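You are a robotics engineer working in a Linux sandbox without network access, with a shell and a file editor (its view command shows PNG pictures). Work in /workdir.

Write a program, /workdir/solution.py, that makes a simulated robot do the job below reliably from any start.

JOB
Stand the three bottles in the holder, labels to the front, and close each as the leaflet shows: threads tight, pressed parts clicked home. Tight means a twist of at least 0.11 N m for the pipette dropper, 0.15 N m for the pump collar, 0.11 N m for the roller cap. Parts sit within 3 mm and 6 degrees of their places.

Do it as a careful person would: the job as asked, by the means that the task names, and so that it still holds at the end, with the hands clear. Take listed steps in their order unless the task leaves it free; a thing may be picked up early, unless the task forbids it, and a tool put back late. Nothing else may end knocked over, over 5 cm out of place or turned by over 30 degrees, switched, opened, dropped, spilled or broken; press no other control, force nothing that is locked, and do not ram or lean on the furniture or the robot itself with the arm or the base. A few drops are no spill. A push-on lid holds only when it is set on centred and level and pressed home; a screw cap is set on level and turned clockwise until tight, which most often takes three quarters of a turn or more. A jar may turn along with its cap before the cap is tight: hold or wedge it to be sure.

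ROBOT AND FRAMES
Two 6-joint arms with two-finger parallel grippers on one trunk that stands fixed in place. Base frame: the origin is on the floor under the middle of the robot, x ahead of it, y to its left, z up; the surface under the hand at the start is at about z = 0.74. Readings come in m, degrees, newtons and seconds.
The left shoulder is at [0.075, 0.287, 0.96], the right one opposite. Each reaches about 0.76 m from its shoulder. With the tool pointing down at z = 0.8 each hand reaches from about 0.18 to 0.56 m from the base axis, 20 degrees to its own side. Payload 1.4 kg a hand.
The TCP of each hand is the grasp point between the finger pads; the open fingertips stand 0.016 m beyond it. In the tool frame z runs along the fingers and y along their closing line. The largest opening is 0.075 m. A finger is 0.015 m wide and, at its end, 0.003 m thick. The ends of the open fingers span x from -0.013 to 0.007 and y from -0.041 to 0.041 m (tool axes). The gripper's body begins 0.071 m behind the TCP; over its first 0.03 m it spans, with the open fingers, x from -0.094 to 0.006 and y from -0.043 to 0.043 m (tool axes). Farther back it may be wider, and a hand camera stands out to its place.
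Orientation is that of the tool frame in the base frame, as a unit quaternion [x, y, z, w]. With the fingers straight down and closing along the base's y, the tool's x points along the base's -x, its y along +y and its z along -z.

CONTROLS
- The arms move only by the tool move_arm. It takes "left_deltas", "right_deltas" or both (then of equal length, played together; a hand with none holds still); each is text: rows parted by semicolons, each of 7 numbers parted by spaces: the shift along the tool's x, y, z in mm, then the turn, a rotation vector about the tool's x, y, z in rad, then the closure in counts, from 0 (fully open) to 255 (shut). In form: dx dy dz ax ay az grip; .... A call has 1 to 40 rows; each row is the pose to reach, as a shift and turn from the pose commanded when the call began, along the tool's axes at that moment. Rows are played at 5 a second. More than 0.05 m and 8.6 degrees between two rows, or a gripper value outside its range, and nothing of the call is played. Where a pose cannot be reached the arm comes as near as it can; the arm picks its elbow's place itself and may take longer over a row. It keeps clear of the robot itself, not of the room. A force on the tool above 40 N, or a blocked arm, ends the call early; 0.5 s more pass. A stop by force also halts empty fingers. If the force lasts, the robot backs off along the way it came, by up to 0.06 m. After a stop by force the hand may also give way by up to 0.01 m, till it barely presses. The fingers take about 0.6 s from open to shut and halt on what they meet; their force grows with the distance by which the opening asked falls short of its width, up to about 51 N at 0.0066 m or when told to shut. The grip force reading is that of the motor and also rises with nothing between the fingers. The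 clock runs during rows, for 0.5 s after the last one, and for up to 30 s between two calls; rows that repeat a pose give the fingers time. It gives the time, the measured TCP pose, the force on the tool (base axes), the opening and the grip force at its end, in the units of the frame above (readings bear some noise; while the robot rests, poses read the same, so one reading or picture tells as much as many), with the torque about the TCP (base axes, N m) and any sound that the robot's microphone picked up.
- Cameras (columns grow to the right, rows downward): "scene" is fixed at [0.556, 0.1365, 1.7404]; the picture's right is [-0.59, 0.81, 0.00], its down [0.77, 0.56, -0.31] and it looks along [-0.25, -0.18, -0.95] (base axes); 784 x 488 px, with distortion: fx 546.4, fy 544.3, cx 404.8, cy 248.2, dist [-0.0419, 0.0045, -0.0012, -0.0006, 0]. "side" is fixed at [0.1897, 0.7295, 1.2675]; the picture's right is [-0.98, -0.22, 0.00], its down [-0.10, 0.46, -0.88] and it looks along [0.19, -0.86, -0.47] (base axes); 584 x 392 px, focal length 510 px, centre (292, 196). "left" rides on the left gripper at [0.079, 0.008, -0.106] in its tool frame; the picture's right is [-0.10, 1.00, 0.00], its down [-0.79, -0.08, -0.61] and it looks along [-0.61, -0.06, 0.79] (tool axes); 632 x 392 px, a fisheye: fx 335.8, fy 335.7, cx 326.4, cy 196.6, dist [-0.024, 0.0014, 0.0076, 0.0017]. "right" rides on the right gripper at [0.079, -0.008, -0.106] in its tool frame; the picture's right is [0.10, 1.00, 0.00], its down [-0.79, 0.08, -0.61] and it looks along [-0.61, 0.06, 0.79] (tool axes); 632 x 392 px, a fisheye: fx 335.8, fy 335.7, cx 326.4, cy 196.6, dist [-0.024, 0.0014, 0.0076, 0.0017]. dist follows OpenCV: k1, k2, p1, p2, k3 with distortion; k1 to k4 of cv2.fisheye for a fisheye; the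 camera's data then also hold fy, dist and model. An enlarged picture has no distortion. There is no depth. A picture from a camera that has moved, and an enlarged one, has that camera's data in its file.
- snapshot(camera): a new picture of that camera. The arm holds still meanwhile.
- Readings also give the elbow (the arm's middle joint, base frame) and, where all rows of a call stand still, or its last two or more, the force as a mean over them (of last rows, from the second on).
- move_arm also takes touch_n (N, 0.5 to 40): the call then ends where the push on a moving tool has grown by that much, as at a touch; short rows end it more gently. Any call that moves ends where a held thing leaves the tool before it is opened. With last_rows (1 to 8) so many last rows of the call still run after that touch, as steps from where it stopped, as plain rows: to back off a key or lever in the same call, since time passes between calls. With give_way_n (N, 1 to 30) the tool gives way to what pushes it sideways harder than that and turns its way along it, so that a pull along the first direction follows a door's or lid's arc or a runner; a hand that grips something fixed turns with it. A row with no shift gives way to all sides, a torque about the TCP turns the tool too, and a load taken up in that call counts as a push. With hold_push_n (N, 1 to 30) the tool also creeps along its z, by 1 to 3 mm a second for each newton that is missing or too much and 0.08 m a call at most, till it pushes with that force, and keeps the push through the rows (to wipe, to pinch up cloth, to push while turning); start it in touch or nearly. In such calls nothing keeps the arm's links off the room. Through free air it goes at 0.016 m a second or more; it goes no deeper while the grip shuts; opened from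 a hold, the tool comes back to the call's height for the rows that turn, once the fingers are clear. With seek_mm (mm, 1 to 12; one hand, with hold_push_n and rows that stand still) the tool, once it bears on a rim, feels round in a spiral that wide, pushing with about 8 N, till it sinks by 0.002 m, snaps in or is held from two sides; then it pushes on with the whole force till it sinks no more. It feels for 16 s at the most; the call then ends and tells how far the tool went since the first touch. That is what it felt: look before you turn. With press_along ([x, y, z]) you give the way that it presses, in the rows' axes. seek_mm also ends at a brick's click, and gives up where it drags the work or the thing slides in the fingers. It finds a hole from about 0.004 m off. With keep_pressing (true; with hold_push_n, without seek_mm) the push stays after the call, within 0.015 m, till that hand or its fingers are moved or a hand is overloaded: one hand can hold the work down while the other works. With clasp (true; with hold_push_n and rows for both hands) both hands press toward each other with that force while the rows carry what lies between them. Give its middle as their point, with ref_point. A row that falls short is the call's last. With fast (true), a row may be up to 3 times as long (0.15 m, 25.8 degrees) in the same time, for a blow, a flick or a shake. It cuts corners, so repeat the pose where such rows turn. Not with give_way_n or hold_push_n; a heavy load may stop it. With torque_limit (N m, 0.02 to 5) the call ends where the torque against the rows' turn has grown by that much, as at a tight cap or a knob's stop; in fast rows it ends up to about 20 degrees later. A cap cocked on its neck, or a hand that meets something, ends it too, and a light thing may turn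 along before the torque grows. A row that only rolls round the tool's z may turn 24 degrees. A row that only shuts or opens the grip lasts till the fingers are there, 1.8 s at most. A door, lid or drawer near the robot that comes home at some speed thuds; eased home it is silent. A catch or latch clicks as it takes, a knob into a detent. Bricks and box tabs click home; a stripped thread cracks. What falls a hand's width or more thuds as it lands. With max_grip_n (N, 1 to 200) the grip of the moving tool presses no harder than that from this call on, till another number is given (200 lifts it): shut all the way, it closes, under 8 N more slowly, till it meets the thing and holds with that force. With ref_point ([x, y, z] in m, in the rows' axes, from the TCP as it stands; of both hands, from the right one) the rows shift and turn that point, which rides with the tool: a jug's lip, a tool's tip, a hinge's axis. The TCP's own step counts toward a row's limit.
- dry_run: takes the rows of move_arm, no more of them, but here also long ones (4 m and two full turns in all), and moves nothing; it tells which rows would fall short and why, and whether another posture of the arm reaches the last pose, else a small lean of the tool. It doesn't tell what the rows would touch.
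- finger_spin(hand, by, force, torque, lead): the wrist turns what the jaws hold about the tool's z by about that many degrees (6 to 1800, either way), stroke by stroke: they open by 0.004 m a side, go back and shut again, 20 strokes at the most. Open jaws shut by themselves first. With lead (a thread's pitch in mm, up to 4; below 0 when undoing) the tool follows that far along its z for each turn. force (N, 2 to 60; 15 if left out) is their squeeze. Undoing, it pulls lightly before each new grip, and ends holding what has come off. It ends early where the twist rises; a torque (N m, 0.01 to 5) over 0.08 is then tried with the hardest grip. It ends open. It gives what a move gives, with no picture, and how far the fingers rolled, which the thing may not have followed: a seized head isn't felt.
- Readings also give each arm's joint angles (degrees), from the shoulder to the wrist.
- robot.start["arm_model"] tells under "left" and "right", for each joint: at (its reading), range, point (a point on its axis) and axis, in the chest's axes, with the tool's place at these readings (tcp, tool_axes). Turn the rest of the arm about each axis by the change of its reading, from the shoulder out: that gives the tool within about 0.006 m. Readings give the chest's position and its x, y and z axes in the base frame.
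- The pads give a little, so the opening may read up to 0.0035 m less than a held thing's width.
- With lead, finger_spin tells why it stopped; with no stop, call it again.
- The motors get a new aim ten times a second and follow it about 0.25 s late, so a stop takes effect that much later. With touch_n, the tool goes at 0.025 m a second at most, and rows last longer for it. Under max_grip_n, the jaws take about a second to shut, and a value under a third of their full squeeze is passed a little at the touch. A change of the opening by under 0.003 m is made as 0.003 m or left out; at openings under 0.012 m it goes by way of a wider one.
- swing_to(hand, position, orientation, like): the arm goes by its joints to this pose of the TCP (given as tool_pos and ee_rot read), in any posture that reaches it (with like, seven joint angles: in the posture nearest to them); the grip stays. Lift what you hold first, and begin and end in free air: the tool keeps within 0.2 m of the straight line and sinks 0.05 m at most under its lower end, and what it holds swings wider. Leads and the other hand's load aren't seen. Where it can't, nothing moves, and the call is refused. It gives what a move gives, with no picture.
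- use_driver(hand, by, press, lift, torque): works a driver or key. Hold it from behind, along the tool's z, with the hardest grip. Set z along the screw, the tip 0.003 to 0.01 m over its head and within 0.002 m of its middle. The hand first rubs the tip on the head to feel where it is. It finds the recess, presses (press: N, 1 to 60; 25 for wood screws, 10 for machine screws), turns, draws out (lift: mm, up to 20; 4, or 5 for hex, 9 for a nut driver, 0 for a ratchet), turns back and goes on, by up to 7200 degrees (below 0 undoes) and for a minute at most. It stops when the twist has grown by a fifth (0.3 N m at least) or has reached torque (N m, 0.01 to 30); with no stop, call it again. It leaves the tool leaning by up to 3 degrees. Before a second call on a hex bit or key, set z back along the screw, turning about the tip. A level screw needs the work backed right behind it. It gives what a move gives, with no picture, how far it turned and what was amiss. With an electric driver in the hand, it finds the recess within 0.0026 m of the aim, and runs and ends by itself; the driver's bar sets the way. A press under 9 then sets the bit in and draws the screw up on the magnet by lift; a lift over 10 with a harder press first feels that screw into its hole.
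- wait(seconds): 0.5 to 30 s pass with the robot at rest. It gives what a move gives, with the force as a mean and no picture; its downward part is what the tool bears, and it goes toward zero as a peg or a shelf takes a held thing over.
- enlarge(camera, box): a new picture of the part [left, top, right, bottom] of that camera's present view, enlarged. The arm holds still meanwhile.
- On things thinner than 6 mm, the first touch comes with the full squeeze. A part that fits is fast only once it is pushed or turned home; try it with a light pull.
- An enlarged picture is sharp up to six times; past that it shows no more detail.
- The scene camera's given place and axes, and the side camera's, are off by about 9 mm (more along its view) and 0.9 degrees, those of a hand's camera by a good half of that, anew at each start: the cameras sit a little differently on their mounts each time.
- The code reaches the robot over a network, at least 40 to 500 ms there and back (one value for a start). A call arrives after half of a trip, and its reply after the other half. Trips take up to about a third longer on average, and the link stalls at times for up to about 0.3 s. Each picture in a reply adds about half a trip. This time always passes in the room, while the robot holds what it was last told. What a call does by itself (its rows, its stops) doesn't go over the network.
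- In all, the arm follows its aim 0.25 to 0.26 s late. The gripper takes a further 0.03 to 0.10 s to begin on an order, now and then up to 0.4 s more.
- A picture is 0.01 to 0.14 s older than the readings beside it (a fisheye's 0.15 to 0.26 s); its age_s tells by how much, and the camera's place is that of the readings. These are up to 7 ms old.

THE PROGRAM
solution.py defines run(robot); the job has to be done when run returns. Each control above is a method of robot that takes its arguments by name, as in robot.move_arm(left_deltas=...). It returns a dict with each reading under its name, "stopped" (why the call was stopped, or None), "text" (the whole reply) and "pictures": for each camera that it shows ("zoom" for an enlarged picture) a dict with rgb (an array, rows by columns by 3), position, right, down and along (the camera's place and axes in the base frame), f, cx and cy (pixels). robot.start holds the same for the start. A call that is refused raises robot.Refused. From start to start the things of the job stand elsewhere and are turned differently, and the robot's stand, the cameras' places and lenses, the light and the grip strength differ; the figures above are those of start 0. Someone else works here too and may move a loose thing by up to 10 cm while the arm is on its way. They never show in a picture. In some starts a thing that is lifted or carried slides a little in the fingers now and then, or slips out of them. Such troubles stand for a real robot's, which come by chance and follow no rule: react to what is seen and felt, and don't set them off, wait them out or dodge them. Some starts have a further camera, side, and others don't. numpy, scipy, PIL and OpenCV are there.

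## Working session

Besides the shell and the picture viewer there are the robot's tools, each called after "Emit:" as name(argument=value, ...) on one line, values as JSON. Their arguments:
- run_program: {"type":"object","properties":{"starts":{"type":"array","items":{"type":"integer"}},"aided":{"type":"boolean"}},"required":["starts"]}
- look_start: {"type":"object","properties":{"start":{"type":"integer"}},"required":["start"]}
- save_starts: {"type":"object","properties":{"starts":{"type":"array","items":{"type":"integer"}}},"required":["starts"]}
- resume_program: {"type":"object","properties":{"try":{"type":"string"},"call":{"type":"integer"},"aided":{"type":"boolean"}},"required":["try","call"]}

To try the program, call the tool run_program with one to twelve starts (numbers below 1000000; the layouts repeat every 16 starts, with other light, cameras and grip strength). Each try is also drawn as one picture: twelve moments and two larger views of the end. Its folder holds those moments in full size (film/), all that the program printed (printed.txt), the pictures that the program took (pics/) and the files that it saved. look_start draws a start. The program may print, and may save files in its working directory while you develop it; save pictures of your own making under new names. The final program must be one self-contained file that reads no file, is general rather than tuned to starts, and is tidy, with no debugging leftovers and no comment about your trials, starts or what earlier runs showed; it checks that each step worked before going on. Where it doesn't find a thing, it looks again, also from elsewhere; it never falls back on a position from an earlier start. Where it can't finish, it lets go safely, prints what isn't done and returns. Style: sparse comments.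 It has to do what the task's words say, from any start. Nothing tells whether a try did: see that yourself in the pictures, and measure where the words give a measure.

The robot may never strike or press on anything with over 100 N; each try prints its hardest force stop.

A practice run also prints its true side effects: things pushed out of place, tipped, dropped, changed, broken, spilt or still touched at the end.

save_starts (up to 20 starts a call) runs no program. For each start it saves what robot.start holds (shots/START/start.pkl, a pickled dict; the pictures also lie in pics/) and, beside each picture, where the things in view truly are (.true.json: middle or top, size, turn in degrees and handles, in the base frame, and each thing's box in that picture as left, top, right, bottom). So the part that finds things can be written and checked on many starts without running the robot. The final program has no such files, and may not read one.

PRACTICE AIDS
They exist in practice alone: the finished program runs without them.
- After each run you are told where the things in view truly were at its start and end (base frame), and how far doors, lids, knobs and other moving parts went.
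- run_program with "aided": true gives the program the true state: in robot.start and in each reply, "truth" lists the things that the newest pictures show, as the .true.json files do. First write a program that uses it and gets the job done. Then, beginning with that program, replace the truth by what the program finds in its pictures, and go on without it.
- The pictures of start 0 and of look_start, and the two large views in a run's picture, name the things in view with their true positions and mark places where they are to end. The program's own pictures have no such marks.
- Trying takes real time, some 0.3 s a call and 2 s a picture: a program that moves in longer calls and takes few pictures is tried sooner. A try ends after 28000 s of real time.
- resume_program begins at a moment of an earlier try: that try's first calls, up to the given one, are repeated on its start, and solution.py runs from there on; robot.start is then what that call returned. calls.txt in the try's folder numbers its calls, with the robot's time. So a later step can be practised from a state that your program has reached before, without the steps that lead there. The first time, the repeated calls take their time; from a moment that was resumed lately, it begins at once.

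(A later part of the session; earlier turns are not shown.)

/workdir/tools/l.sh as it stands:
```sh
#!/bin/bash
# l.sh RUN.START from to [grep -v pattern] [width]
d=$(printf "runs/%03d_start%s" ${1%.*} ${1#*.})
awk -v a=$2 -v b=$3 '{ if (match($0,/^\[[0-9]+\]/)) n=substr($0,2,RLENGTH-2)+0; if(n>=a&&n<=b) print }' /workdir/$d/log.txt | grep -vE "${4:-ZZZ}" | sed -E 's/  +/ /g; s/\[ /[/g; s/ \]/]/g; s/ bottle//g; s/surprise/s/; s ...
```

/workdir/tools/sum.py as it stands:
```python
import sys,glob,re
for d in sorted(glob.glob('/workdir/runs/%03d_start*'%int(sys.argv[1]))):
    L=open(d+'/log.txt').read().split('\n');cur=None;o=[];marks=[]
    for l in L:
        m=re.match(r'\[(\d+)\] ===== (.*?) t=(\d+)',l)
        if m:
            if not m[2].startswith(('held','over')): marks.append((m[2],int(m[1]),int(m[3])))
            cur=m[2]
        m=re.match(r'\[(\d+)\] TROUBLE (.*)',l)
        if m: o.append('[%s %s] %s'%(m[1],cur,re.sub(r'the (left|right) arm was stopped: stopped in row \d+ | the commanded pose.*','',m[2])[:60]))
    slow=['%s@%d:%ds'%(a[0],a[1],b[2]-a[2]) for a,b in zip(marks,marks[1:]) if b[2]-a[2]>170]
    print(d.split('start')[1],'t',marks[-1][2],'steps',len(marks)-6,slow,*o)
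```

Emit:
run_program(starts=[133,134,135,136,137,138,141,142,144,146,147,159], aided=true)

```text
start 133: the program ran to its end; ended at 1072 s after 506 calls; force stops 0; side effects: none; picture: runs/052_start133/film.png
truly, at the start (base frame, m): capping holder middle [0.441, -0.154, 0.758], turned 21.0 degrees; dropper show bottle middle [0.527, 0.104, 0.781], turned -76.0 degrees; spray show bottle middle [0.439, 0.169, 0.781], turned -76.0 degrees; roller show bottle middle [0.512, 0.187, 0.781], turned -76.0 degrees; spray pump middle [0.492, -0.384, 0.789], turned -88.0 degrees; neck wiper middle [0.422, -0.3, 0.75], turned -88.0 degrees; pipette dropper middle [0.337, -0.38, 0.756], turned 74.0 degrees; pump collar middle [0.426, -0.4, 0.751], turned -88.0 degrees; spray button middle [0.351, -0.353, 0.751], turned -88.0 degrees; spray cover middle [0.374, 0.153, 0.767], turned -76.0 degrees; roller ball middle [0.424, -0.35, 0.755], turned -88.0 degrees; roller cap middle [0.415, 0.077, 0.759], turned -76.0 degrees; closure tray middle [0.419, -0.35, 0.774], turned -88.0 degrees; face cloth middle [0.596, 0.366, 0.758], its own corners [[0.694, 0.454, 0.756], [0.505, 0.455, 0.747], [0.496, 0.303, 0.747], [0.694, 0.276, 0.751]], 39% lying open; face cloth tray middle [0.595, 0.365, 0.76], turned -90.0 degrees; show bottle tray middle [0.454, 0.13, 0.745], turned -76.0 degrees
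truly, at the end (base frame, m): capping holder middle [0.441, -0.154, 0.758], turned 21.0 degrees; dropper show bottle middle [0.38, -0.173, 0.791], turned 19.0 degrees; spray show bottle middle [0.439, -0.15, 0.791], turned 21.0 degrees; roller show bottle middle [0.499, -0.127, 0.791], turned 19.0 degrees; spray pump middle [0.439, -0.15, 0.809], turned -59.0 degrees; neck wiper middle [0.38, -0.173, 0.827], turned -67.0 degrees; pipette dropper middle [0.38, -0.173, 0.815], turned -49.0 degrees; pump collar middle [0.439, -0.15, 0.827], turned -84.0 degrees; spray button middle [0.439, -0.15, 0.85], turned -57.0 degrees; spray cover middle [0.439, -0.15, 0.84], turned -116.0 degrees; roller ball middle [0.499, -0.127, 0.831], turned -65.0 degrees; roller cap middle [0.499, -0.127, 0.832], turned -108.0 degrees
not home [] t=1072

start 134: the program ran to its end; ended at 993 s after 492 calls; force stops 0; side effects: none; picture: runs/052_start134/film.png
truly, at the start (base frame, m): capping holder middle [0.426, -0.129, 0.758], turned -63.0 degrees; dropper show bottle middle [0.52, 0.117, 0.781], turned -79.0 degrees; spray show bottle middle [0.435, 0.186, 0.781], turned -79.0 degrees; roller show bottle middle [0.509, 0.201, 0.781], turned -79.0 degrees; spray pump middle [0.492, -0.406, 0.789], turned -90.0 degrees; neck wiper middle [0.425, -0.32, 0.751], turned -91.0 degrees; pipette dropper middle [0.379, -0.333, 0.756], turned -56.0 degrees; pump collar middle [0.425, -0.42, 0.751], turned -90.0 degrees; spray button middle [0.352, -0.37, 0.751], turned -90.0 degrees; spray cover middle [0.369, 0.173, 0.767], turned -79.0 degrees; roller ball middle [0.425, -0.37, 0.755], turned -90.0 degrees; roller cap middle [0.407, 0.095, 0.759],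 turned -79.0 degrees; closure tray middle [0.42, -0.37, 0.774], turned -90.0 degrees; face cloth middle [0.596, 0.366, 0.758], its own corners [[0.694, 0.454, 0.756], [0.505, 0.455, 0.747], [0.496, 0.303, 0.747], [0.694, 0.276, 0.751]], 39% lying open; face cloth tray middle [0.595, 0.365, 0.76], turned -90.0 degrees; show bottle tray middle [0.448, 0.146, 0.745], turned -79.0 degrees
truly, at the end (base frame, m): capping holder middle [0.426, -0.129, 0.758], turned -63.0 degrees; dropper show bottle middle [0.401, -0.07, 0.791], turned -65.0 degrees; spray show bottle middle [0.429, -0.127, 0.791], turned -63.0 degrees; roller show bottle middle [0.459, -0.184, 0.791], turned -65.0 degrees; spray pump middle [0.43, -0.127, 0.809], turned -51.0 degrees; neck wiper middle [0.401, -0.07, 0.827], turned -56.0 degrees; pipette dropper middle [0.401, -0.07, 0.815], turned -83.0 degrees; pump collar middle [0.429, -0.127, 0.827], turned -59.0 degrees; spray button middle [0.43, -0.127, 0.85], turned -52.0 degrees; spray cover middle [0.429, -0.127, 0.84], turned -112.0 degrees; roller ball middle [0.459, -0.184, 0.831], turned -74.0 degrees; roller cap middle [0.459, -0.184, 0.832], turned -113.0 degrees
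not home [] t=993

start 135: the program ran to its end; ended at 894 s after 495 calls; force stops 0; side effects: none; picture: runs/052_start135/film.png
truly, at the start (base frame, m): capping holder middle [0.461, -0.114, 0.758], turned -36.0 degrees; dropper show bottle middle [0.533, 0.044, 0.781], turned -92.0 degrees; spray show bottle middle [0.466, 0.13, 0.781], turned -92.0 degrees; roller show bottle middle [0.541, 0.127, 0.781], turned -92.0 degrees; spray pump middle [0.485, -0.381, 0.789], turned -91.0 degrees; neck wiper middle [0.42, -0.293, 0.75], turned -91.0 degrees; pipette dropper middle [0.345, -0.366, 0.756], turned 34.0 degrees; pump collar middle [0.418, -0.393, 0.751], turned -91.0 degrees; spray button middle [0.35, -0.34, 0.752], turned -91.0 degrees; spray cover middle [0.399, 0.132, 0.767], turned -92.0 degrees; roller ball middle [0.419, -0.343, 0.755], turned -91.0 degrees; roller cap middle [0.418, 0.047, 0.759], turned -92.0 degrees; closure tray middle [0.414, -0.343, 0.774], turned -91.0 degrees; face cloth middle [0.596, 0.366, 0.758], its own corners [[0.694, 0.454, 0.756], [0.505, 0.455, 0.747], [0.496, 0.303, 0.747], [0.694, 0.276, 0.751]], 39% lying open; show bottle tray middle [0.47, 0.088, 0.745], turned -92.0 degrees; face cloth tray middle [0.595, 0.365, 0.76], turned -90.0 degrees
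truly, at the end (base frame, m): capping holder middle [0.461, -0.114, 0.758], turned -36.0 degrees; dropper show bottle middle [0.411, -0.074, 0.791], turned -38.0 degrees; spray show bottle middle [0.463, -0.111, 0.791], turned -35.0 degrees; roller show bottle middle [0.516, -0.148, 0.791], turned -38.0 degrees; spray pump middle [0.463, -0.111, 0.809], turned -86.0 degrees; neck wiper middle [0.411, -0.074, 0.827], turned -51.0 degrees; pipette dropper middle [0.411, -0.074, 0.815], turned -47.0 degrees; pump collar middle [0.463, -0.111, 0.827], turned -56.0 degrees; spray button middle [0.463, -0.111, 0.85], turned -55.0 degrees; spray cover middle [0.463, -0.111, 0.84], turned -120.0 degrees; roller ball middle [0.516, -0.148, 0.831], turned -71.0 degrees; roller cap middle [0.516, -0.148, 0.832], turned -112.0 degrees
not home [] t=894

start 136: the program ran to its end; ended at 873 s after 470 calls; force stops 0; side effects: none; picture: runs/052_start136/film.png
truly, at the start (base frame, m): capping holder middle [0.392, 0.003, 0.758], turned -97.0 degrees; dropper show bottle middle [0.485, 0.188, 0.781], turned -105.0 degrees; spray show bottle middle [0.438, 0.287, 0.781], turned -105.0 degrees; roller show bottle middle [0.511, 0.268, 0.781], turned -105.0 degrees; spray pump middle [0.481, -0.295, 0.789], turned -91.0 degrees; neck wiper middle [0.415, -0.208, 0.75], turned -91.0 degrees; pipette dropper middle [0.483, -0.184, 0.764], turned 162.0 degrees; pump collar middle [0.414, -0.308, 0.751], turned -91.0 degrees; spray button middle [0.342, -0.257, 0.751], turned -91.0 degrees; spray cover middle [0.373, 0.304, 0.767], turned -105.0 degrees; roller ball middle [0.415, -0.258, 0.755], turned -91.0 degrees; roller cap middle [0.373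, 0.217, 0.759], turned -105.0 degrees; show bottle tray middle [0.432, 0.245, 0.745], turned -105.0 degrees; closure tray middle [0.41, -0.258, 0.774], turned -91.0 degrees; face cloth middle [0.596, 0.466, 0.758], its own corners [[0.694, 0.554, 0.756], [0.505, 0.555, 0.747], [0.496, 0.403, 0.747], [0.694, 0.376, 0.751]], 39% lying open; face cloth tray middle [0.595, 0.465, 0.76], turned -90.0 degrees
truly, at the end (base frame, m): capping holder middle [0.392, 0.003, 0.758], turned -97.0 degrees; dropper show bottle middle [0.403, 0.066, 0.791], turned -99.0 degrees; spray show bottle middle [0.395, 0.003, 0.791], turned -97.0 degrees; roller show bottle middle [0.388, -0.061, 0.791], turned -99.0 degrees; spray pump middle [0.395, 0.003, 0.809], turned -38.0 degrees; neck wiper middle [0.403, 0.066, 0.827], turned -70.0 degrees; pipette dropper middle [0.403, 0.066, 0.815], turned -166.0 degrees; pump collar middle [0.395, 0.003, 0.827], turned -43.0 degrees; spray button middle [0.395, 0.003, 0.85], turned -57.0 degrees; spray cover middle [0.395, 0.003, 0.84], turned -152.0 degrees; roller ball middle [0.388, -0.061, 0.831], turned -49.0 degrees; roller cap middle [0.388, -0.061, 0.832], turned -143.0 degrees
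not home [] t=873

start 137: the program ran to its end; ended at 1300 s after 666 calls; force stops 0; side effects: spray cover on the floor; picture: runs/052_start137/film.png
truly, at the start (base frame, m): capping holder middle [0.469, -0.193, 0.758], turned 124.0 degrees; dropper show bottle middle [0.517, 0.06, 0.781], turned -88.0 degrees; spray show bottle middle [0.444, 0.142, 0.781], turned -88.0 degrees; roller show bottle middle [0.519, 0.144, 0.781], turned -88.0 degrees; spray pump middle [0.486, -0.453, 0.789], turned -93.0 degrees; neck wiper middle [0.423, -0.363, 0.75], turned -93.0 degrees; pipette dropper middle [0.358, -0.434, 0.756], turned -3.0 degrees; pump collar middle [0.418, -0.463, 0.751], turned -93.0 degrees; spray button middle [0.348, -0.409, 0.751], turned -93.0 degrees; spray cover middle [0.377, 0.139, 0.767], turned -88.0 degrees; roller ball middle [0.421, -0.413, 0.755], turned -93.0 degrees; roller cap middle [0.402, 0.056, 0.759], turned -88.0 degrees; closure tray middle [0.416, -0.413, 0.774], turned -93.0 degrees; face cloth middle [0.596, 0.316, 0.758], its own corners [[0.694, 0.404, 0.756], [0.505, 0.405, 0.747], [0.496, 0.253, 0.747], [0.694, 0.226, 0.751]], 39% lying open; face cloth tray middle [0.595, 0.315, 0.76], turned -90.0 degrees; show bottle leaflet middle [0.689, -0.291, 0.873], turned -90.0 degrees
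truly, at the end (base frame, m): capping holder middle [0.469, -0.193, 0.758], turned 124.0 degrees; dropper show bottle middle [0.502, -0.249, 0.791], turned 121.0 degrees; spray show bottle middle [0.466, -0.196, 0.791], turned 121.0 degrees; roller show bottle middle [0.43, -0.142, 0.791], turned 122.0 degrees; spray pump middle [0.465, -0.196, 0.809], turned -64.0 degrees; neck wiper middle [0.502, -0.249, 0.827], turned -57.0 degrees; pipette dropper middle [0.502, -0.249, 0.815], turned 23.0 degrees; pump collar middle [0.466, -0.196, 0.827], turned -78.0 degrees; spray button middle [0.465, -0.196, 0.85], turned -59.0 degrees; spray cover middle [0.562, 0.595, 0.017], turned -13.0 degrees; roller ball middle [0.43, -0.142, 0.831], turned -50.0 degrees; roller cap middle [0.43, -0.142, 0.832], turned -116.0 degrees
[66] the brown bottle isn't where it should be
[573] the cover is nowhere to be seen
not home ['cover'] t=1300

start 138: the program ran to its end; ended at 1929 s after 891 calls; force stops 0; side effects: none; picture: runs/052_start138/film.png
truly, at the start (base frame, m): capping holder middle [0.478, -0.116, 0.758], turned -64.0 degrees; dropper show bottle middle [0.557, 0.09, 0.781], turned -100.0 degrees; spray show bottle middle [0.503, 0.184, 0.781], turned -100.0 degrees; roller show bottle middle [0.577, 0.172, 0.781], turned -100.0 degrees; spray pump middle [0.545, -0.405, 0.789], turned -88.0 degrees; neck wiper middle [0.475, -0.322, 0.75], turned -88.0 degrees; pipette dropper middle [0.414, -0.499, 0.753], turned -96.0 degrees; pump collar middle [0.479, -0.422, 0.751], turned -88.0 degrees; spray button middle [0.404, -0.375, 0.751], turned -88.0 degrees; spray cover middle [0.437, 0.196, 0.767], turned -100.0 degrees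; roller ball middle [0.477, -0.372, 0.755], turned -88.0 degrees; roller cap middle [0.444, 0.109, 0.759], turned -100.0 degrees; closure tray middle [0.472, -0.372, 0.774], turned -88.0 degrees; face cloth middle [0.646, 0.366, 0.758], its own corners [[0.744, 0.454, 0.756], [0.555, 0.455, 0.747], [0.546, 0.303, 0.747], [0.744, 0.276, 0.751]], 39% lying open; face cloth tray middle [0.645, 0.365, 0.76], turned -90.0 degrees; show bottle tray middle [0.501, 0.142, 0.745], turned -100.0 degrees
truly, at the end (base frame, m): capping holder middle [0.478, -0.116, 0.758], turned -64.0 degrees; dropper show bottle middle [0.455, -0.057, 0.791], turned -64.0 degrees; spray show bottle middle [0.547, 0.101, 0.763], turned -33.0 degrees; roller show bottle middle [0.51, -0.172, 0.791], turned -67.0 degrees; spray pump middle [0.562, 0.092, 0.764], turned 34.0 degrees; neck wiper middle [0.455, -0.057, 0.827], turned -53.0 degrees; pipette dropper middle [0.455, -0.057, 0.815], turned -79.0 degrees; pump collar middle [0.576, 0.082, 0.766], turned 18.0 degrees; spray button middle [0.596, 0.07, 0.767], turned 42.0 degrees; spray cover middle [0.587, 0.075, 0.767], turned -120.0 degrees; roller ball middle [0.51, -0.172, 0.831], turned -64.0 degrees; roller cap middle [0.51, -0.172, 0.832], turned -127.0 degrees
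[473] the cover doesn't go in
[481] the cover isn't where it should be
[648] the cover is nowhere to be seen
[890] the button is nowhere to be seen
not home ['button', 'cover'] t=1929

start 141: the program ran to its end; ended at 837 s after 465 calls; force stops 0; side effects: none; picture: runs/052_start141/film.png
truly, at the start (base frame, m): capping holder middle [0.417, -0.061, 0.758], turned -34.0 degrees; dropper show bottle middle [0.506, 0.154, 0.781], turned -90.0 degrees; spray show bottle middle [0.437, 0.238, 0.781], turned -90.0 degrees; roller show bottle middle [0.512, 0.238, 0.781], turned -90.0 degrees; spray pump middle [0.494, -0.302, 0.789], turned -86.0 degrees; neck wiper middle [0.421, -0.221, 0.75], turned -86.0 degrees; pipette dropper middle [0.345, -0.335, 0.756], turned -32.0 degrees; pump collar middle [0.428, -0.321, 0.751], turned -86.0 degrees; spray button middle [0.352, -0.276, 0.751], turned -86.0 degrees; spray cover middle [0.37, 0.239, 0.767], turned -90.0 degrees; roller ball middle [0.424, -0.271, 0.755], turned -86.0 degrees; roller cap middle [0.391, 0.154, 0.759], turned -90.0 degrees; closure tray middle [0.419, -0.272, 0.774], turned -86.0 degrees; face cloth middle [0.596, 0.466, 0.758], its own corners [[0.694, 0.554, 0.756], [0.505, 0.555, 0.747], [0.496, 0.403, 0.747], [0.694, 0.376, 0.751]], 39% lying open; show bottle tray middle [0.441, 0.196, 0.745], turned -90.0 degrees; face cloth tray middle [0.595, 0.465, 0.76], turned -90.0 degrees
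truly, at the end (base frame, m): capping holder middle [0.417, -0.061, 0.758], turned -34.0 degrees; dropper show bottle middle [0.366, -0.022, 0.791], turned -36.0 degrees; spray show bottle middle [0.419, -0.058, 0.791], turned -34.0 degrees; roller show bottle middle [0.473, -0.094, 0.791], turned -36.0 degrees; spray pump middle [0.419, -0.058, 0.809], turned -80.0 degrees; neck wiper middle [0.366, -0.022, 0.827], turned -54.0 degrees; pipette dropper middle [0.366, -0.022, 0.815], turned 27.0 degrees; pump collar middle [0.419, -0.058, 0.827], turned -47.0 degrees; spray button middle [0.419, -0.058, 0.85], turned -50.0 degrees; spray cover middle [0.419, -0.058, 0.84], turned -127.0 degrees; roller ball middle [0.473, -0.094, 0.831], turned -63.0 degrees; roller cap middle [0.473, -0.094, 0.832], turned -117.0 degrees
not home [] t=837

start 142: the program ran to its end; ended at 1162 s after 580 calls; force stops 0; side effects: none; picture: runs/052_start142/film.png
truly, at the start (base frame, m): capping holder middle [0.522, -0.071, 0.758], turned 150.0 degrees; dropper show bottle middle [0.582, 0.172, 0.781], turned -78.0 degrees; spray show bottle middle [0.496, 0.239, 0.781], turned -78.0 degrees; roller show bottle middle [0.569, 0.255, 0.781], turned -78.0 degrees; spray pump middle [0.542, -0.306, 0.789], turned -90.0 degrees; neck wiper middle [0.475, -0.22, 0.75], turned -90.0 degrees; pipette dropper middle [0.484, -0.446, 0.753], turned 116.0 degrees; pump collar middle [0.475, -0.32, 0.751], turned -90.0 degrees; spray button middle [0.402, -0.27, 0.751], turned -90.0 degrees; spray cover middle [0.43, 0.224, 0.767], turned -78.0 degrees; roller ball middle [0.475, -0.27, 0.755], turned -90.0 degrees; roller cap middle [0.47, 0.147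, 0.759], turned -78.0 degrees; closure tray middle [0.47, -0.27, 0.774], turned -90.0 degrees; show bottle tray middle [0.509, 0.199, 0.745], turned -78.0 degrees
truly, at the end (base frame, m): capping holder middle [0.522, -0.071, 0.758], turned 150.0 degrees; dropper show bottle middle [0.576, -0.106, 0.791], turned 148.0 degrees; spray show bottle middle [0.521, -0.074, 0.791], turned 150.0 degrees; roller show bottle middle [0.465, -0.043, 0.791], turned 148.0 degrees; spray pump middle [0.521, -0.074, 0.809], turned -76.0 degrees; neck wiper middle [0.576, -0.106, 0.827], turned -85.0 degrees; pipette dropper middle [0.576, -0.106, 0.815], turned -158.0 degrees; pump collar middle [0.521, -0.074, 0.827], turned -51.0 degrees; spray button middle [0.521, -0.074, 0.85], turned -71.0 degrees; spray cover middle [0.521, -0.074, 0.84], turned -110.0 degrees; roller ball middle [0.465, -0.043, 0.831], turned -65.0 degrees; roller cap middle [0.465, -0.043, 0.832], turned -101.0 degrees
not home [] t=1162

start 144: the program ran to its end; ended at 825 s after 453 calls; force stops 0; side effects: none; picture: runs/052_start144/film.png
truly, at the start (base frame, m): capping holder middle [0.39, -0.1, 0.758], turned -134.0 degrees; dropper show bottle middle [0.471, 0.17, 0.781], turned -86.0 degrees; spray show bottle middle [0.395, 0.249, 0.781], turned -86.0 degrees; roller show bottle middle [0.47, 0.254, 0.781], turned -86.0 degrees; spray pump middle [0.442, -0.356, 0.789], turned -90.0 degrees; neck wiper middle [0.375, -0.271, 0.75], turned -91.0 degrees; pipette dropper middle [0.362, -0.264, 0.756], turned -162.0 degrees; pump collar middle [0.375, -0.37, 0.751], turned -90.0 degrees; spray button middle [0.302, -0.32, 0.751], turned -90.0 degrees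; spray cover middle [0.328, 0.244, 0.767], turned -86.0 degrees; roller ball middle [0.375, -0.32, 0.755], turned -90.0 degrees; roller cap middle [0.356, 0.162, 0.759], turned -86.0 degrees; show bottle tray middle [0.403, 0.207, 0.745], turned -86.0 degrees; closure tray middle [0.37, -0.32, 0.774], turned -90.0 degrees; face cloth middle [0.546, 0.416, 0.758], its own corners [[0.644, 0.504, 0.756], [0.455, 0.505, 0.747], [0.446, 0.353, 0.747], [0.644, 0.326, 0.751]], 39% lying open; face cloth tray middle [0.545, 0.415, 0.76], turned -90.0 degrees
truly, at the end (base frame, m): capping holder middle [0.39, -0.1, 0.758], turned -134.0 degrees; dropper show bottle middle [0.437, -0.056, 0.791], turned -136.0 degrees; spray show bottle middle [0.393, -0.102, 0.791], turned -134.0 degrees; roller show bottle middle [0.349, -0.149, 0.791], turned -136.0 degrees; spray pump middle [0.393, -0.102, 0.809], turned -38.0 degrees; neck wiper middle [0.437, -0.056, 0.827], turned -49.0 degrees; pipette dropper middle [0.437, -0.056, 0.815], turned 141.0 degrees; pump collar middle [0.393, -0.102, 0.827], turned -61.0 degrees; spray button middle [0.393, -0.102, 0.85], turned -14.0 degrees; spray cover middle [0.393, -0.102, 0.84], turned -93.0 degrees; roller ball middle [0.349, -0.149, 0.831], turned -67.0 degrees; roller cap middle [0.349, -0.149, 0.832], turned -122.0 degrees
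not home [] t=825

start 146: the program ran to its end; ended at 935 s after 469 calls; force stops 0; side effects: none; picture: runs/052_start146/film.png
truly, at the start (base frame, m): capping holder middle [0.391, -0.19, 0.758], turned -172.0 degrees; dropper show bottle middle [0.533, 0.057, 0.781], turned -86.0 degrees; spray show bottle middle [0.457, 0.136, 0.781], turned -86.0 degrees; roller show bottle middle [0.532, 0.141, 0.781], turned -86.0 degrees; spray pump middle [0.483, -0.41, 0.789], turned -92.0 degrees; neck wiper middle [0.419, -0.322, 0.75], turned -92.0 degrees; pipette dropper middle [0.32, -0.43, 0.757], turned 35.0 degrees; pump collar middle [0.416, -0.422, 0.751], turned -92.0 degrees; spray button middle [0.344, -0.37, 0.751], turned -92.0 degrees; spray cover middle [0.391, 0.131, 0.767], turned -86.0 degrees; roller ball middle [0.417, -0.372, 0.755], turned -92.0 degrees; roller cap middle [0.418, 0.049, 0.759], turned -86.0 degrees; closure tray middle [0.412, -0.372, 0.774], turned -92.0 degrees; face cloth middle [0.596, 0.366, 0.758], its own corners [[0.694, 0.454, 0.756], [0.505, 0.455, 0.747], [0.496, 0.303, 0.747], [0.694, 0.276, 0.751]], 39% lying open; face cloth tray middle [0.595, 0.365, 0.76], turned -90.0 degrees; show bottle tray middle [0.465, 0.094, 0.745], turned -86.0 degrees
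truly, at the end (base frame, m): capping holder middle [0.391, -0.19, 0.758], turned -172.0 degrees; dropper show bottle middle [0.455, -0.186, 0.791], turned -175.0 degrees; spray show bottle middle [0.391, -0.194, 0.791], turned -172.0 degrees; roller show bottle middle [0.328, -0.203, 0.791], turned -175.0 degrees; spray pump middle [0.391, -0.194, 0.809], turned -67.0 degrees; neck wiper middle [0.455, -0.186, 0.827], turned -76.0 degrees; pipette dropper middle [0.455, -0.186, 0.815], turned 7.0 degrees; pump collar middle [0.391, -0.194, 0.827], turned -78.0 degrees; spray button middle [0.391, -0.194, 0.85], turned -53.0 degrees; spray cover middle [0.391, -0.194, 0.84], turned -118.0 degrees; roller ball middle [0.328, -0.203, 0.831], turned -68.0 degrees; roller cap middle [0.328, -0.203, 0.832], turned -111.0 degrees
not home [] t=935

start 147: the program ran to its end; ended at 1025 s after 505 calls; force stops 0; side effects: none; picture: runs/052_start147/film.png
truly, at the start (base frame, m): capping holder middle [0.493, -0.075, 0.758], turned -154.0 degrees; dropper show bottle middle [0.609, 0.079, 0.781], turned -88.0 degrees; spray show bottle middle [0.536, 0.16, 0.781], turned -88.0 degrees; roller show bottle middle [0.611, 0.163, 0.781], turned -88.0 degrees; spray pump middle [0.605, -0.407, 0.789], turned -88.0 degrees; neck wiper middle [0.535, -0.323, 0.75], turned -88.0 degrees; pipette dropper middle [0.605, -0.28, 0.754], turned 151.0 degrees; pump collar middle [0.538, -0.423, 0.751], turned -88.0 degrees; spray button middle [0.464, -0.375, 0.751], turned -88.0 degrees; spray cover middle [0.469, 0.158, 0.767], turned -88.0 degrees; roller ball middle [0.537, -0.373, 0.755], turned -88.0 degrees; roller cap middle [0.494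, 0.075, 0.759], turned -88.0 degrees; show bottle tray middle [0.543, 0.119, 0.745], turned -88.0 degrees; closure tray middle [0.532, -0.373, 0.774], turned -88.0 degrees
truly, at the end (base frame, m): capping holder middle [0.493, -0.075, 0.758], turned -154.0 degrees; dropper show bottle middle [0.553, -0.05, 0.791], turned -156.0 degrees; spray show bottle middle [0.495, -0.079, 0.791], turned -154.0 degrees; roller show bottle middle [0.438, -0.107, 0.791], turned -156.0 degrees; spray pump middle [0.494, -0.079, 0.809], turned -36.0 degrees; neck wiper middle [0.553, -0.05, 0.827], turned -64.0 degrees; pipette dropper middle [0.553, -0.05, 0.815], turned -88.0 degrees; pump collar middle [0.495, -0.079, 0.827], turned -69.0 degrees; spray button middle [0.494, -0.079, 0.85], turned -51.0 degrees; spray cover middle [0.495, -0.079, 0.84], turned -112.0 degrees; roller ball middle [0.438, -0.107, 0.831], turned -76.0 degrees; roller cap middle [0.438, -0.107, 0.832], turned -105.0 degrees
not home [] t=1025

start 159: the program ran to its end; ended at 1372 s after 759 calls; force stops 0; side effects: none; picture: runs/052_start159/film.png
truly, at the start (base frame, m): capping holder middle [0.513, 0.033, 0.758], turned -66.0 degrees; dropper show bottle middle [0.577, 0.238, 0.781], turned -96.0 degrees; spray show bottle middle [0.515, 0.328, 0.781], turned -96.0 degrees; roller show bottle middle [0.59, 0.321, 0.781], turned -96.0 degrees; spray pump middle [0.538, -0.257, 0.789], turned -90.0 degrees; neck wiper middle [0.476, -0.166, 0.751], turned -71.0 degrees; pipette dropper middle [0.481, -0.142, 0.761], turned 31.0 degrees; pump collar middle [0.471, -0.271, 0.751], turned -90.0 degrees; spray button middle [0.398, -0.22, 0.751], turned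 -90.0 degrees; spray cover middle [0.448, 0.335, 0.767], turned -96.0 degrees; roller ball middle [0.471, -0.221, 0.755], turned -90.0 degrees; roller cap middle [0.462, 0.249, 0.759], turned -96.0 degrees; show bottle tray middle [0.516, 0.286, 0.745], turned -96.0 degrees; closure tray middle [0.466, -0.221, 0.774], turned -90.0 degrees
truly, at the end (base frame, m): capping holder middle [0.513, 0.033, 0.758], turned -66.0 degrees; dropper show bottle middle [0.491, 0.093, 0.791], turned -69.0 degrees; spray show bottle middle [0.516, 0.035, 0.791], turned -66.0 degrees; roller show bottle middle [0.542, -0.024, 0.791], turned -69.0 degrees; spray pump middle [0.516, 0.035, 0.809], turned -58.0 degrees; neck wiper middle [0.491, 0.093, 0.827], turned 142.0 degrees; pipette dropper middle [0.491, 0.093, 0.815], turned 136.0 degrees; pump collar middle [0.516, 0.035, 0.827], turned -68.0 degrees; spray button middle [0.516, 0.035, 0.85], turned -69.0 degrees; spray cover middle [0.516, 0.035, 0.84], turned -125.0 degrees; roller ball middle [0.542, -0.024, 0.831], turned -80.0 degrees; roller cap middle [0.542, -0.024, 0.832], turned -124.0 degrees
[309] the left arm was stopped: stopped in row 2 (left hand): the held thing left the tool; the commanded pose is now the measured one
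not home [] t=1372
```

```bash
cd /workdir; python3 tools/sum.py 52 | grep -E "^(137|138|159)"; bash tools/l.sh 52.137 40 110 ' pic |settle|guesses|label|NOT SEEN (rack|grey|holder)' 170 | cut -c1-170| head -70
```

```text
137 t 1300 steps 18 ['cover@438:249s'] [60 held brown bottle] the brown bottle isn't where it should be [568 cover] the cover is nowhere to be seen
138 t 1929 steps 18 ['cover@369:239s', 'cover@481:341s', 'button@765:316s'] [461 over cover] the cover doesn't go in [475 cover] the cover isn't where it should be [643 cover] the cover is nowhere to be seen [885 button] the button is nowhere to be seen
159 t 1372 steps 18 [] [303 dropper] (left hand): the held thing left the tool;
[40] fit white tray sup 0.97 weak 0.87 n 238 s 1.4 [-3.97 0.86 -0.27 -0.08 0.39 0.17]
[40] fit brown sup 0.80 weak 0.58 n 143 s 1.1 [-0.18 -0.18 -0.07 -0.14 0.14 0.04]
[40] fit green SLIP sup 0.72 weak 0.56 n 160 s 0.6 [0.42 -2.38 1.25 0.09 -0.82 -0.65]
[40] fit blue sup 0.62 weak 0.39 n 140 s 0.5 [0.23 -0.83 0.03 -0.16 -0.19 0.05]
[40] fit cap sup 0.68 weak 0.52 n 90 s 1.2 [-0.84 -0.08 0.19 0.12 0.01 -0.12]
[41] LOOK left [444.69 117.53 740.] ['cover']
[42] fit holder sup 0.82 weak 0.46 n 114 s 1.5 [1.38 1.97 -1.91 -0.1 0. -0.49]
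[42] fit white tray sup 0.93 weak 0.85 n 235 s 1.3 [-0.68 0.14 -1. 0.12 0.21 0.07]
[42] fit brown sup 0.67 weak 0.27 n 146 s 1.8 [0.3 -0.39 -0.33 -0.12 0.04 -0.06]
[42] fit green SLIP sup 0.71 weak 0.45 n 158 s 0.7 [-0.53 -0.46 -1.51 2.09 1.22 0.46]
[42] fit blue sup 0.66 weak 0.56 n 158 s 0.7 [0.19 -0.21 -0.7 -0.18 -0.03 -0.32]
[42] fit cap sup 0.75 weak 0.55 n 82 s 1.0 [-0.28 -0.06 1.08 -0.07 -0.05 0.08]
[43] rivals [('cover', 0.41, 0)]
[43] ===== work t=78 real 193
[43] ===== brown t=78 real 193
[43] PLAN direct brown 4.953 here 0.178 there 0.081
[43] PLAN brown 4.876 left h 48 lean 15 spin 90 bank 0 via (array([371.59, 129.48, 743.8]), 320)
[45] fit brown sup 0.77 weak 0.54 n 278 s 3.3 [2.09 -0.6 4.31 0.25 -0.02 0.15]
[45] hover [-2.72 3.93 -11.6] opening 59.000 play 12.500
[45] close in [4.71 -4.29 30.04] 30.295 seen
[48] fit brown sup 0.75 weak 0.51 n 434 s 3.0 [-0.79 -2.44 1.56 -0.2 -0.07 0.45]
[48] close in [3.11 -0.16 -0.43] 0.385 seen
[49] close in [0.8 -0.83 1.43] 1.578 
[50] fit brown sup 0.75 weak 0.49 n 430 s 1.3 [-0.53 -0.33 0.35 -0.01 0.03 0.04]
[50] close in [1. -0.34 1.04] 1.252 seen
[51] gripped 33.700 from 58.900 rows 6 force 30.200
[53] fit brown sup 0.70 weak 0.51 n 410 s 0.9 [0.3 0.44 0.45 0.16 -0.45 -0.06]
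[53] ===== held brown t=104 real 222
[55] fit brown sup 0.72 weak 0.50 n 417 s 0.6 [-0.13 -0.27 0.2 -0.25 0.15 -0.1]
[57] put down -2.174 [1.7 -0.4 1.6] <brown [388 106 743 825] y-128 t32>
[59] TEXT ['heard: thud']
[60] NOT SEEN brown sup 0.31 weak 0.19 n 326 s 2.8 [0.83 -4.25 0.42 3.6 -0.04 -3.72]
[60] TROUBLE the brown isn't where it should be
[66] ===== brown t=125 real 249
[67] LOOK left [398.34 109.9 740.] ['brown']
[68] fit holder sup 0.75 weak 0.45 n 121 s 1.7 [4.56 3.79 -4.61 0.26 -0.61 -0.1]
[68] fit white tray sup 0.98 weak 0.90 n 242 s 2.7 [-1.93 -0.88 -1.27 -0.05 -0.11 -0.07]
[68] fit green sup 0.62 weak 0.42 n 162 s 2.2 [-0.55 -0.67 0.51 -0.11 -0.04 -0.02]
[68] fit blue sup 0.73 weak 0.52 n 138 s 3.2 [-0.04 -0.44 -0.69 -0.01 0.01 0.16]
[68] fit cap SLIP sup 0.68 weak 0.38 n 83 s 0.2 [-2.16 -0.2 -0.43 -0.04 0.87 -0.02]
[69] rivals [('brown', 0.7, 72), ('brown', 0.59, 108), ('brown', 0.0, 90), ('brown', 0.6, 126), ('brown', 0.54, 28), ('brown', 0.54, 28), ('brown', 0.03, 72), ('brown', 0
[69] fit brown sup 0.70 weak 0.52 n 246 s 2.2 [3.11 -0.7 4.12 -2.86 8.45 -0.28]
[69] GLIMPSED brown [417.24 96.55 765.81] [0.79 -0.6 0.17] <brown [413 87 744 778] y-128 t90>
[70] LOOK left [417.24 96.55 740.] ['brown']
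[71] fit white tray sup 0.97 weak 0.90 n 243 s 0.9 [-3.36 -0.56 0.12 -0.14 0.32 0.02]
[71] fit green SLIP sup 0.68 weak 0.48 n 155 s 0.6 [0.08 -3.94 0.44 -2.74 -1.08 -0.09]
[71] fit blue sup 0.68 weak 0.43 n 135 s 0.7 [0.41 0.2 0.54 -0.04 -0.19 -0.15]
[71] fit cap sup 0.60 weak 0.21 n 87 s 0.6 [-0.6 -0.34 -0.93 0.1 -0.06 -0.01]
[72] rivals [('brown', 0.35, 126), ('brown', 0.31, 54), ('brown', 0.0, 90), ('brown', 0.31, 72), ('brown', 0.33, 108)]
[73] LOOK left [417.24 96.55 740.] ['brown']
[74] fit holder sup 0.83 weak 0.51 n 131 s 1.1 [-2.55 -1.08 0.85 -0.2 0.38 -0.24]
[74] fit white tray sup 0.96 weak 0.85 n 253 s 1.3 [0.43 -0.36 0.14 0.05 0.14 -0.05]
[74] fit green sup 0.59 weak 0.42 n 161 s 3.0 [-0.73 -1.52 1.74 0.27 0.39 -0.26]
[74] fit blue SLIP sup 0.70 weak 0.53 n 158 s 0.3 [0.27 -1.56 -1.1 -0.47 0.22 0.3]
[74] fit cap sup 0.62 weak 0.36 n 83 s 0.7 [1.58 0.15 -0.02 -0.03 -0.39 0.01]
[75] rivals [('brown', 0.44, 108), ('brown', 0.63, 72), ('brown', 0.0, 126), ('brown', 0.55, 90)]
[75] fit brown sup 0.72 weak 0.43 n 272 s 2.2 [-6.41 0.83 0.95 1.14 17.17 -0.47]
[75] FOUND brown [405.08 105.19 767.59] [0.81 -0.58 0.01] <brown [413 87 744 778] y-128 t90>
[75] PLAN direct brown 47.765 here 5.802 there 1.601
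[75] PLAN brown 19.414 right h 14 lean 8 spin 180 bank 16 via (array([383.24, -353.71, 744.08]), 210)
[75] PLAN direct brown 9.610 here 1.363 there 1.477
[75] PLAN brown 9.610 right h 52 lean 34 spin 180 bank 16 via None
[78] fit brown sup 0.74 weak 0.51 n 203 s 2.7 [-1.92 0.38 -0.37 1.35 0.66 1.19]
[78] hover [-4.82 3.16 -1.03] opening 59.144 play 8.141
[80] fit brown sup 0.74 weak 0.66 n 211 s 3.5 [-2.34 1.04 3.39 0.4 -0.02 0.42]
[80] hover [-4.8 -0.19 -3.02] opening 59.144 play 8.141
[80] close in [8.92 8.21 40.8] 42.275 seen
[83] fit brown sup 0.74 weak 0.60 n 320 s 1.7 [0.9 -0.51 0.04 0.17 0.41 -0.25]
[83] close in [0.55 -1.38 -0.01] -0.322 seen
[84] gripped 36.000 from 58.900 rows 6 force 34.000
```

```bash
cd /workdir && grep -E "=====" runs/052_start138/log.txt | sed 's/ real.*//; s/===== //' | tr '\n' '|' | cut -c800-2000; echo; bash tools/l.sh 52.138 418 490 ' pic |settle|guesses|label|NOT SEEN (rack|grey|holder)' 190 | cut -c1-190| head -100
```

```text
] ball t=1359|[658] held ball t=1380|[661] over ball t=1384|[678] cap t=1414|[688] held cap t=1437|[691] over cap t=1441|[704] cap t=1466|[739] inspect t=1537|[765] work2 t=1609|[765] button t=1609|[890] park t=1925|[891] end t=1929|

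[418] fit green SLIP sup 0.58 weak 0.44 n 388 s 1.0 [-0.19 -0.48 1.04 -0.08 -0.15 1.17]
[418] fit cover sup 0.55 weak 0.27 n 251 s 1.8 [-0.03 -0.16 0.02 0.03 -0.06 -0.]
[418] line up [0.35 1.29] aim [1.53 -0.99] gap 30.159 tilt [-0.9 -2.68 -0.99] <cover [482 -113 865 913] y-123 t2> <green [482 -115 754 828] y-63 t0>
[420] fit green sup 0.58 weak 0.48 n 403 s 1.4 [-0.78 -0.21 0.17 -0.17 0.17 0.09]
[420] fit cover sup 0.56 weak 0.30 n 248 s 1.5 [-0.01 -0.12 0.06 0.01 -0.08 -0.]
[420] line up [1.87 -1.22] aim [1.53 -0.99] gap 31.968 tilt [-1.03 -3.55 -1.08] <cover [484 -115 866 915] y-123 t3> <green [482 -115 754 828] y-63 t0>
[421] swung in [1.7 1.02 14.21] entry 16.900 [-5.4 5.5 1.7] lag [0.03 1.81 -0.1 -0.01 -0.04 -0.01]
[422] rubbed [1.56 0.71 13.87]
[423] fit green sup 0.73 weak 0.61 n 205 s 1.8 [-0.41 -0.08 -1.37 0.18 0.25 -0.02]
[423] fit cover sup 0.59 weak 0.42 n 222 s 3.3 [0.17 0.28 0.06 -0.01 -0.02 0.]
[423] seen [1.67 1.08 15.24] <cover [481 -112 834 881] y-123 t0> <green [482 -115 754 828] y-63 t0>
[423] resting [1.5 -0.83] expected [1.87 -1.22]
[423] turn 40.000 cost 0.382 rise 0.000
[426] fit green sup 0.60 weak 0.47 n 362 s 1.8 [1.04 0.18 1.29 0.16 -0.22 0.24]
[426] fit cover sup 0.60 weak 0.34 n 251 s 1.7 [-0.01 -0.14 0.05 0.05 -0.07 -0.]
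[426] line up [0.77 1.51] aim [1.06 0.11] gap 24.435 tilt [-0.97 -2.17 0.] <cover [483 -113 859 907] y-122 t2> <green [482 -115 754 828] y-63 t0>
[429] fit green sup 0.57 weak 0.38 n 390 s 1.2 [-0.09 0.54 0.43 0.16 -0.06 0.13]
[429] fit cover sup 0.57 weak 0.34 n 251 s 1.3 [-0.02 -0.11 0.03 0.03 -0.05 -0.]
[429] line up [0.51 0.47] aim [1.06 0.11] gap 29.715 tilt [-1.45 -2.6 -0.22] <cover [483 -114 864 912] y-122 t2> <green [482 -115 754 828] y-63 t0>
[430] swung in [-0.52 0.28 14.68] entry 16.900 [-5.6 5.4 1.7] lag [0.04 1.9 -0.15 -0.05 0.02 0.09]
[431] rubbed [-0.84 0.7 14.38]
[432] fit green sup 0.74 weak 0.62 n 213 s 1.5 [-0.5 0.29 -1.02 -0.04 0.13 0.04]
[432] fit cover sup 0.47 weak 0.30 n 254 s 1.7 [-0.02 -0.13 0.06 0.08 -0.05 -0.]
[432] seen [-0.49 0.38 15.38] <cover [480 -111 834 881] y-122 t1> <green [482 -115 754 828] y-63 t0>
[432] resting [-0.02 0.79] expected [0.51 0.47]
[432] turn 40.000 cost 0.358 rise 0.000
[436] fit green sup 0.56 weak 0.38 n 397 s 1.5 [0.66 -0.54 0.95 0.06 -0.12 -0.03]
[436] fit cover sup 0.57 weak 0.33 n 248 s 1.1 [-0.01 -0.09 0.03 0.03 -0.05 -0.]
[436] line up [1.04 0.41] aim [1.09 -1.7] gap 28.486 tilt [-1.29 -2.58 -0.13] <cover [483 -114 862 911] y-122 t2> <green [482 -115 754 828] y-63 t0>
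[438] fit green sup 0.55 weak 0.37 n 400 s 0.7 [0.13 0.19 0.12 0.12 -0.03 0.05]
[438] fit cover sup 0.53 weak 0.28 n 247 s 1.2 [-0. -0.1 0.05 0.02 -0.05 -0.]
[438] line up [1.15 -1.81] aim [1.09 -1.7] gap 29.434 tilt [-1.74 -2.8 -0.46] <cover [484 -116 863 912] y-122 t3> <green [482 -115 754 828] y-63 t0>
[439] swung in [1.74 0.32 14.9] entry 16.900 [-4.2 4.2 2.4] lag [-0.01 1.91 -0.12 -0.07 0.01 0.04]
[440] rubbed [1.4 0.85 14.54]
[441] fit green sup 0.74 weak 0.61 n 217 s 1.5 [-0.6 0.77 -0.9 -0.06 0.12 0.1]
[441] fit cover sup 0.47 weak 0.21 n 229 s 1.4 [0.08 0.09 0.06 0.02 -0.05 0.]
[441] seen [1.88 0.01 15.43] <cover [481 -113 834 881] y-122 t1> <green [482 -115 754 828] y-63 t0>
[441] resting [0.67 -1.53] expected [1.15 -1.81]
[441] turn 40.000 cost 0.340 rise 0.000
[444] fit green sup 0.61 weak 0.43 n 369 s 1.3 [0.87 0.09 1.05 0.05 -0.18 0.03]
[444] fit cover sup 0.61 weak 0.39 n 252 s 1.1 [0.02 -0.07 0.06 0.04 -0.06 -0.]
[444] line up [-0.51 2.77] aim [-0.72 1.51] gap 25.258 tilt [-0.58 -1.91 0.07] <cover [482 -112 860 907] y-122 t1> <green [482 -115 754 828] y-63 t0>
[446] fit green sup 0.61 weak 0.43 n 362 s 0.4 [-0.05 -0.01 0.07 0.01 -0.02 0.03]
[446] fit cover sup 0.59 weak 0.27 n 251 s 1.4 [0.01 -0.1 0.06 0.05 -0.06 -0.]
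[446] line up [0.22 1.31] aim [-0.72 1.51] gap 26.064 tilt [-0.83 -2.18 -0.05] <cover [482 -113 860 908] y-122 t2> <green [482 -115 754 828] y-63 t0>
[448] fit green sup 0.61 weak 0.44 n 360 s 0.7 [-0.32 0.69 0.03 0.05 -0. 0.1]
[448] fit cover sup 0.60 weak 0.41 n 252 s 1.1 [0.02 -0.08 0.06 0.03 -0.06 -0.]
[448] line up [-0.71 1.7] aim [-0.72 1.51] gap 25.699 tilt [-0.9 -1.87 -0.16] <cover [482 -113 860 908] y-122 t1> <green [482 -115 754 828] y-63 t0>
[449] swung in [-2.03 -0.22 15.04] entry 16.900 [-5.2 5.5 2.5] lag [0.07 1.96 -0.19 0. -0.09 0.05]
[450] rubbed [-1.53 0.69 14.82]
[451] fit green sup 0.73 weak 0.59 n 216 s 2.0 [0.47 0.85 -0.68 0.01 0.02 -0.01]
[451] fit cover sup 0.56 weak 0.40 n 227 s 3.6 [0.17 0.31 0.08 -0.05 0.01 0.]
[451] seen [-1.98 -0.11 15.47] <cover [479 -111 834 882] y-122 t1> <green [482 -115 754 829] y-63 t1>
[451] resting [-1.09 1.9] expected [-0.71 1.7]
[451] turn 40.000 cost 0.317 rise 0.000
[454] fit green sup 0.56 weak 0.37 n 398 s 1.5 [1.17 -0.28 1.15 0.07 -0.2 -0.08]
[454] fit cover sup 0.61 weak 0.32 n 248 s 1.1 [0.01 -0.06 0.05 0.06 -0.06 -0.]
[454] line up [2.57 0.81] aim [1.43 -0.04] gap 27.213 tilt [-0.48 -2.69 0.34] <cover [485 -114 861 909] y-122 t2> <green [482 -115 754 828] y-63 t0>
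[456] fit green sup 0.56 weak 0.38 n 392 s 0.7 [0.02 0.23 0.2 0.08 -0.04 0.04]
[456] fit cover sup 0.64 weak 0.35 n 248 s 1.2 [0.02 -0.05 0.06 0.05 -0.06 -0.]
[456] line up [2.32 0.16] aim [1.43 -0.04] gap 27.335 tilt [-0.69 -2.64 0.19] <cover [485 -115 861 910] y-122 t2> <green [482 -115 754 828] y-63 t0>
[458] fit green sup 0.56 weak 0.39 n 395 s 0.3 [-0.09 0.2 0.04 0.03 -0.01 0.03]
[458] fit cover sup 0.60 weak 0.32 n 248 s 1.0 [0. -0.06 0.04 0.04 -0.05 -0.]
[458] line up [2.15 -0.2] aim [1.43 -0.04] gap 27.523 tilt [-0.74 -2.65 0.14] <cover [484 -115 862 910] y-122 t2> <green [482 -115 754 828] y-63 t0>
[459] swung in [0.84 1.57 14.99] entry 16.900 [-8.1 7.6 2.1] lag [-0.03 1.95 -0.17 -0.03 0.13 -0.04]
[460] rubbed [1.2 0.78 14.6]
[461] fit green sup 0.54 weak 0.35 n 222 s 1.4 [-0.94 -1.01 -0.19 -0.39 0.07 -0.17]
[461] fit cover sup 0.52 weak 0.35 n 226 s 2.3 [0.12 0.18 0.09 -0.01 0.02 0.]
[461] seen [2.06 1.28 14.8] <cover [481 -113 834 881] y-122 t1> <green [482 -115 754 828] y-66 t0>
[461] resting [1.81 -1.05] expected [2.15 -0.2]
[461] TROUBLE the cover doesn't go in
[464] TEXT ['heard: snap']
[465] fit cover SLIP sup 0.57 weak 0.42 n 338 s 1.2 [-4.11 1.26 2.45 2.51 7.11 -0.22]
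[467] put down 50.949 [-3.4 0.5 9.4] <cover [538 119 799 859] y-102 t27>
[469] left cover [570.78 104.33 794.95] [0. 0. -5.23] <cover [587 75 742 791] y-120 t86>
[473] ===== cover t=1007 real 1367
[473] PLAN direct cover 3.785 here 0.443 there 0.017
[473] PLAN cover 3.785 left h 26 lean 40 spin 340 bank 0 via None
[475] NOT SEEN cover sup 0.20 weak 0.13 n 234 s 4.3 [6.94 14.26 4.56 0.57 0.94 1.46]
[475] TROUBLE the cover isn't where it should be
[481] ===== cover t=1018 real 1374
[482] LOOK left [570.78 104.33 740.] ['cover']
[483] fit holder sup 0.96 weak 0.88 n 48 s 0.9 [3.31 1.78 2. 0.29 -0.41 -0.16]
[483] fit white tray SLIP sup 0.93 weak 0.77 n 215 s 3.8 [-3.08 -1.13 9.26 -0.25 -0.23 -0.23]
[483] fit cap sup 0.66 weak 0.39 n 102 s 1.2 [0.75 1.85 -0.79 0.07 -0.01 0.02]
[484] STILL MOVING [-1.73 0.08 2.]
[486] rivals [('cover', 0.0, 0)]
[487] rivals [('cover', 0.0, 0)]
[488] rivals [('cover', 0.0, 0), ('cover', 0.16, 90)]
[489] LOOK left [570.78 104.33 740.] ['cover']
[490] fit white tray sup 0.91 weak 0.73 n 215 s 1.5 [-0.99 -0.24 1.26 0.05 0.12 -0.61]
[490] fit cap SLIP sup 0.66 weak 0.54 n 98 s 1.3 [-1.2 0.16 -4.23 -0.02 0.7 0.09]
```

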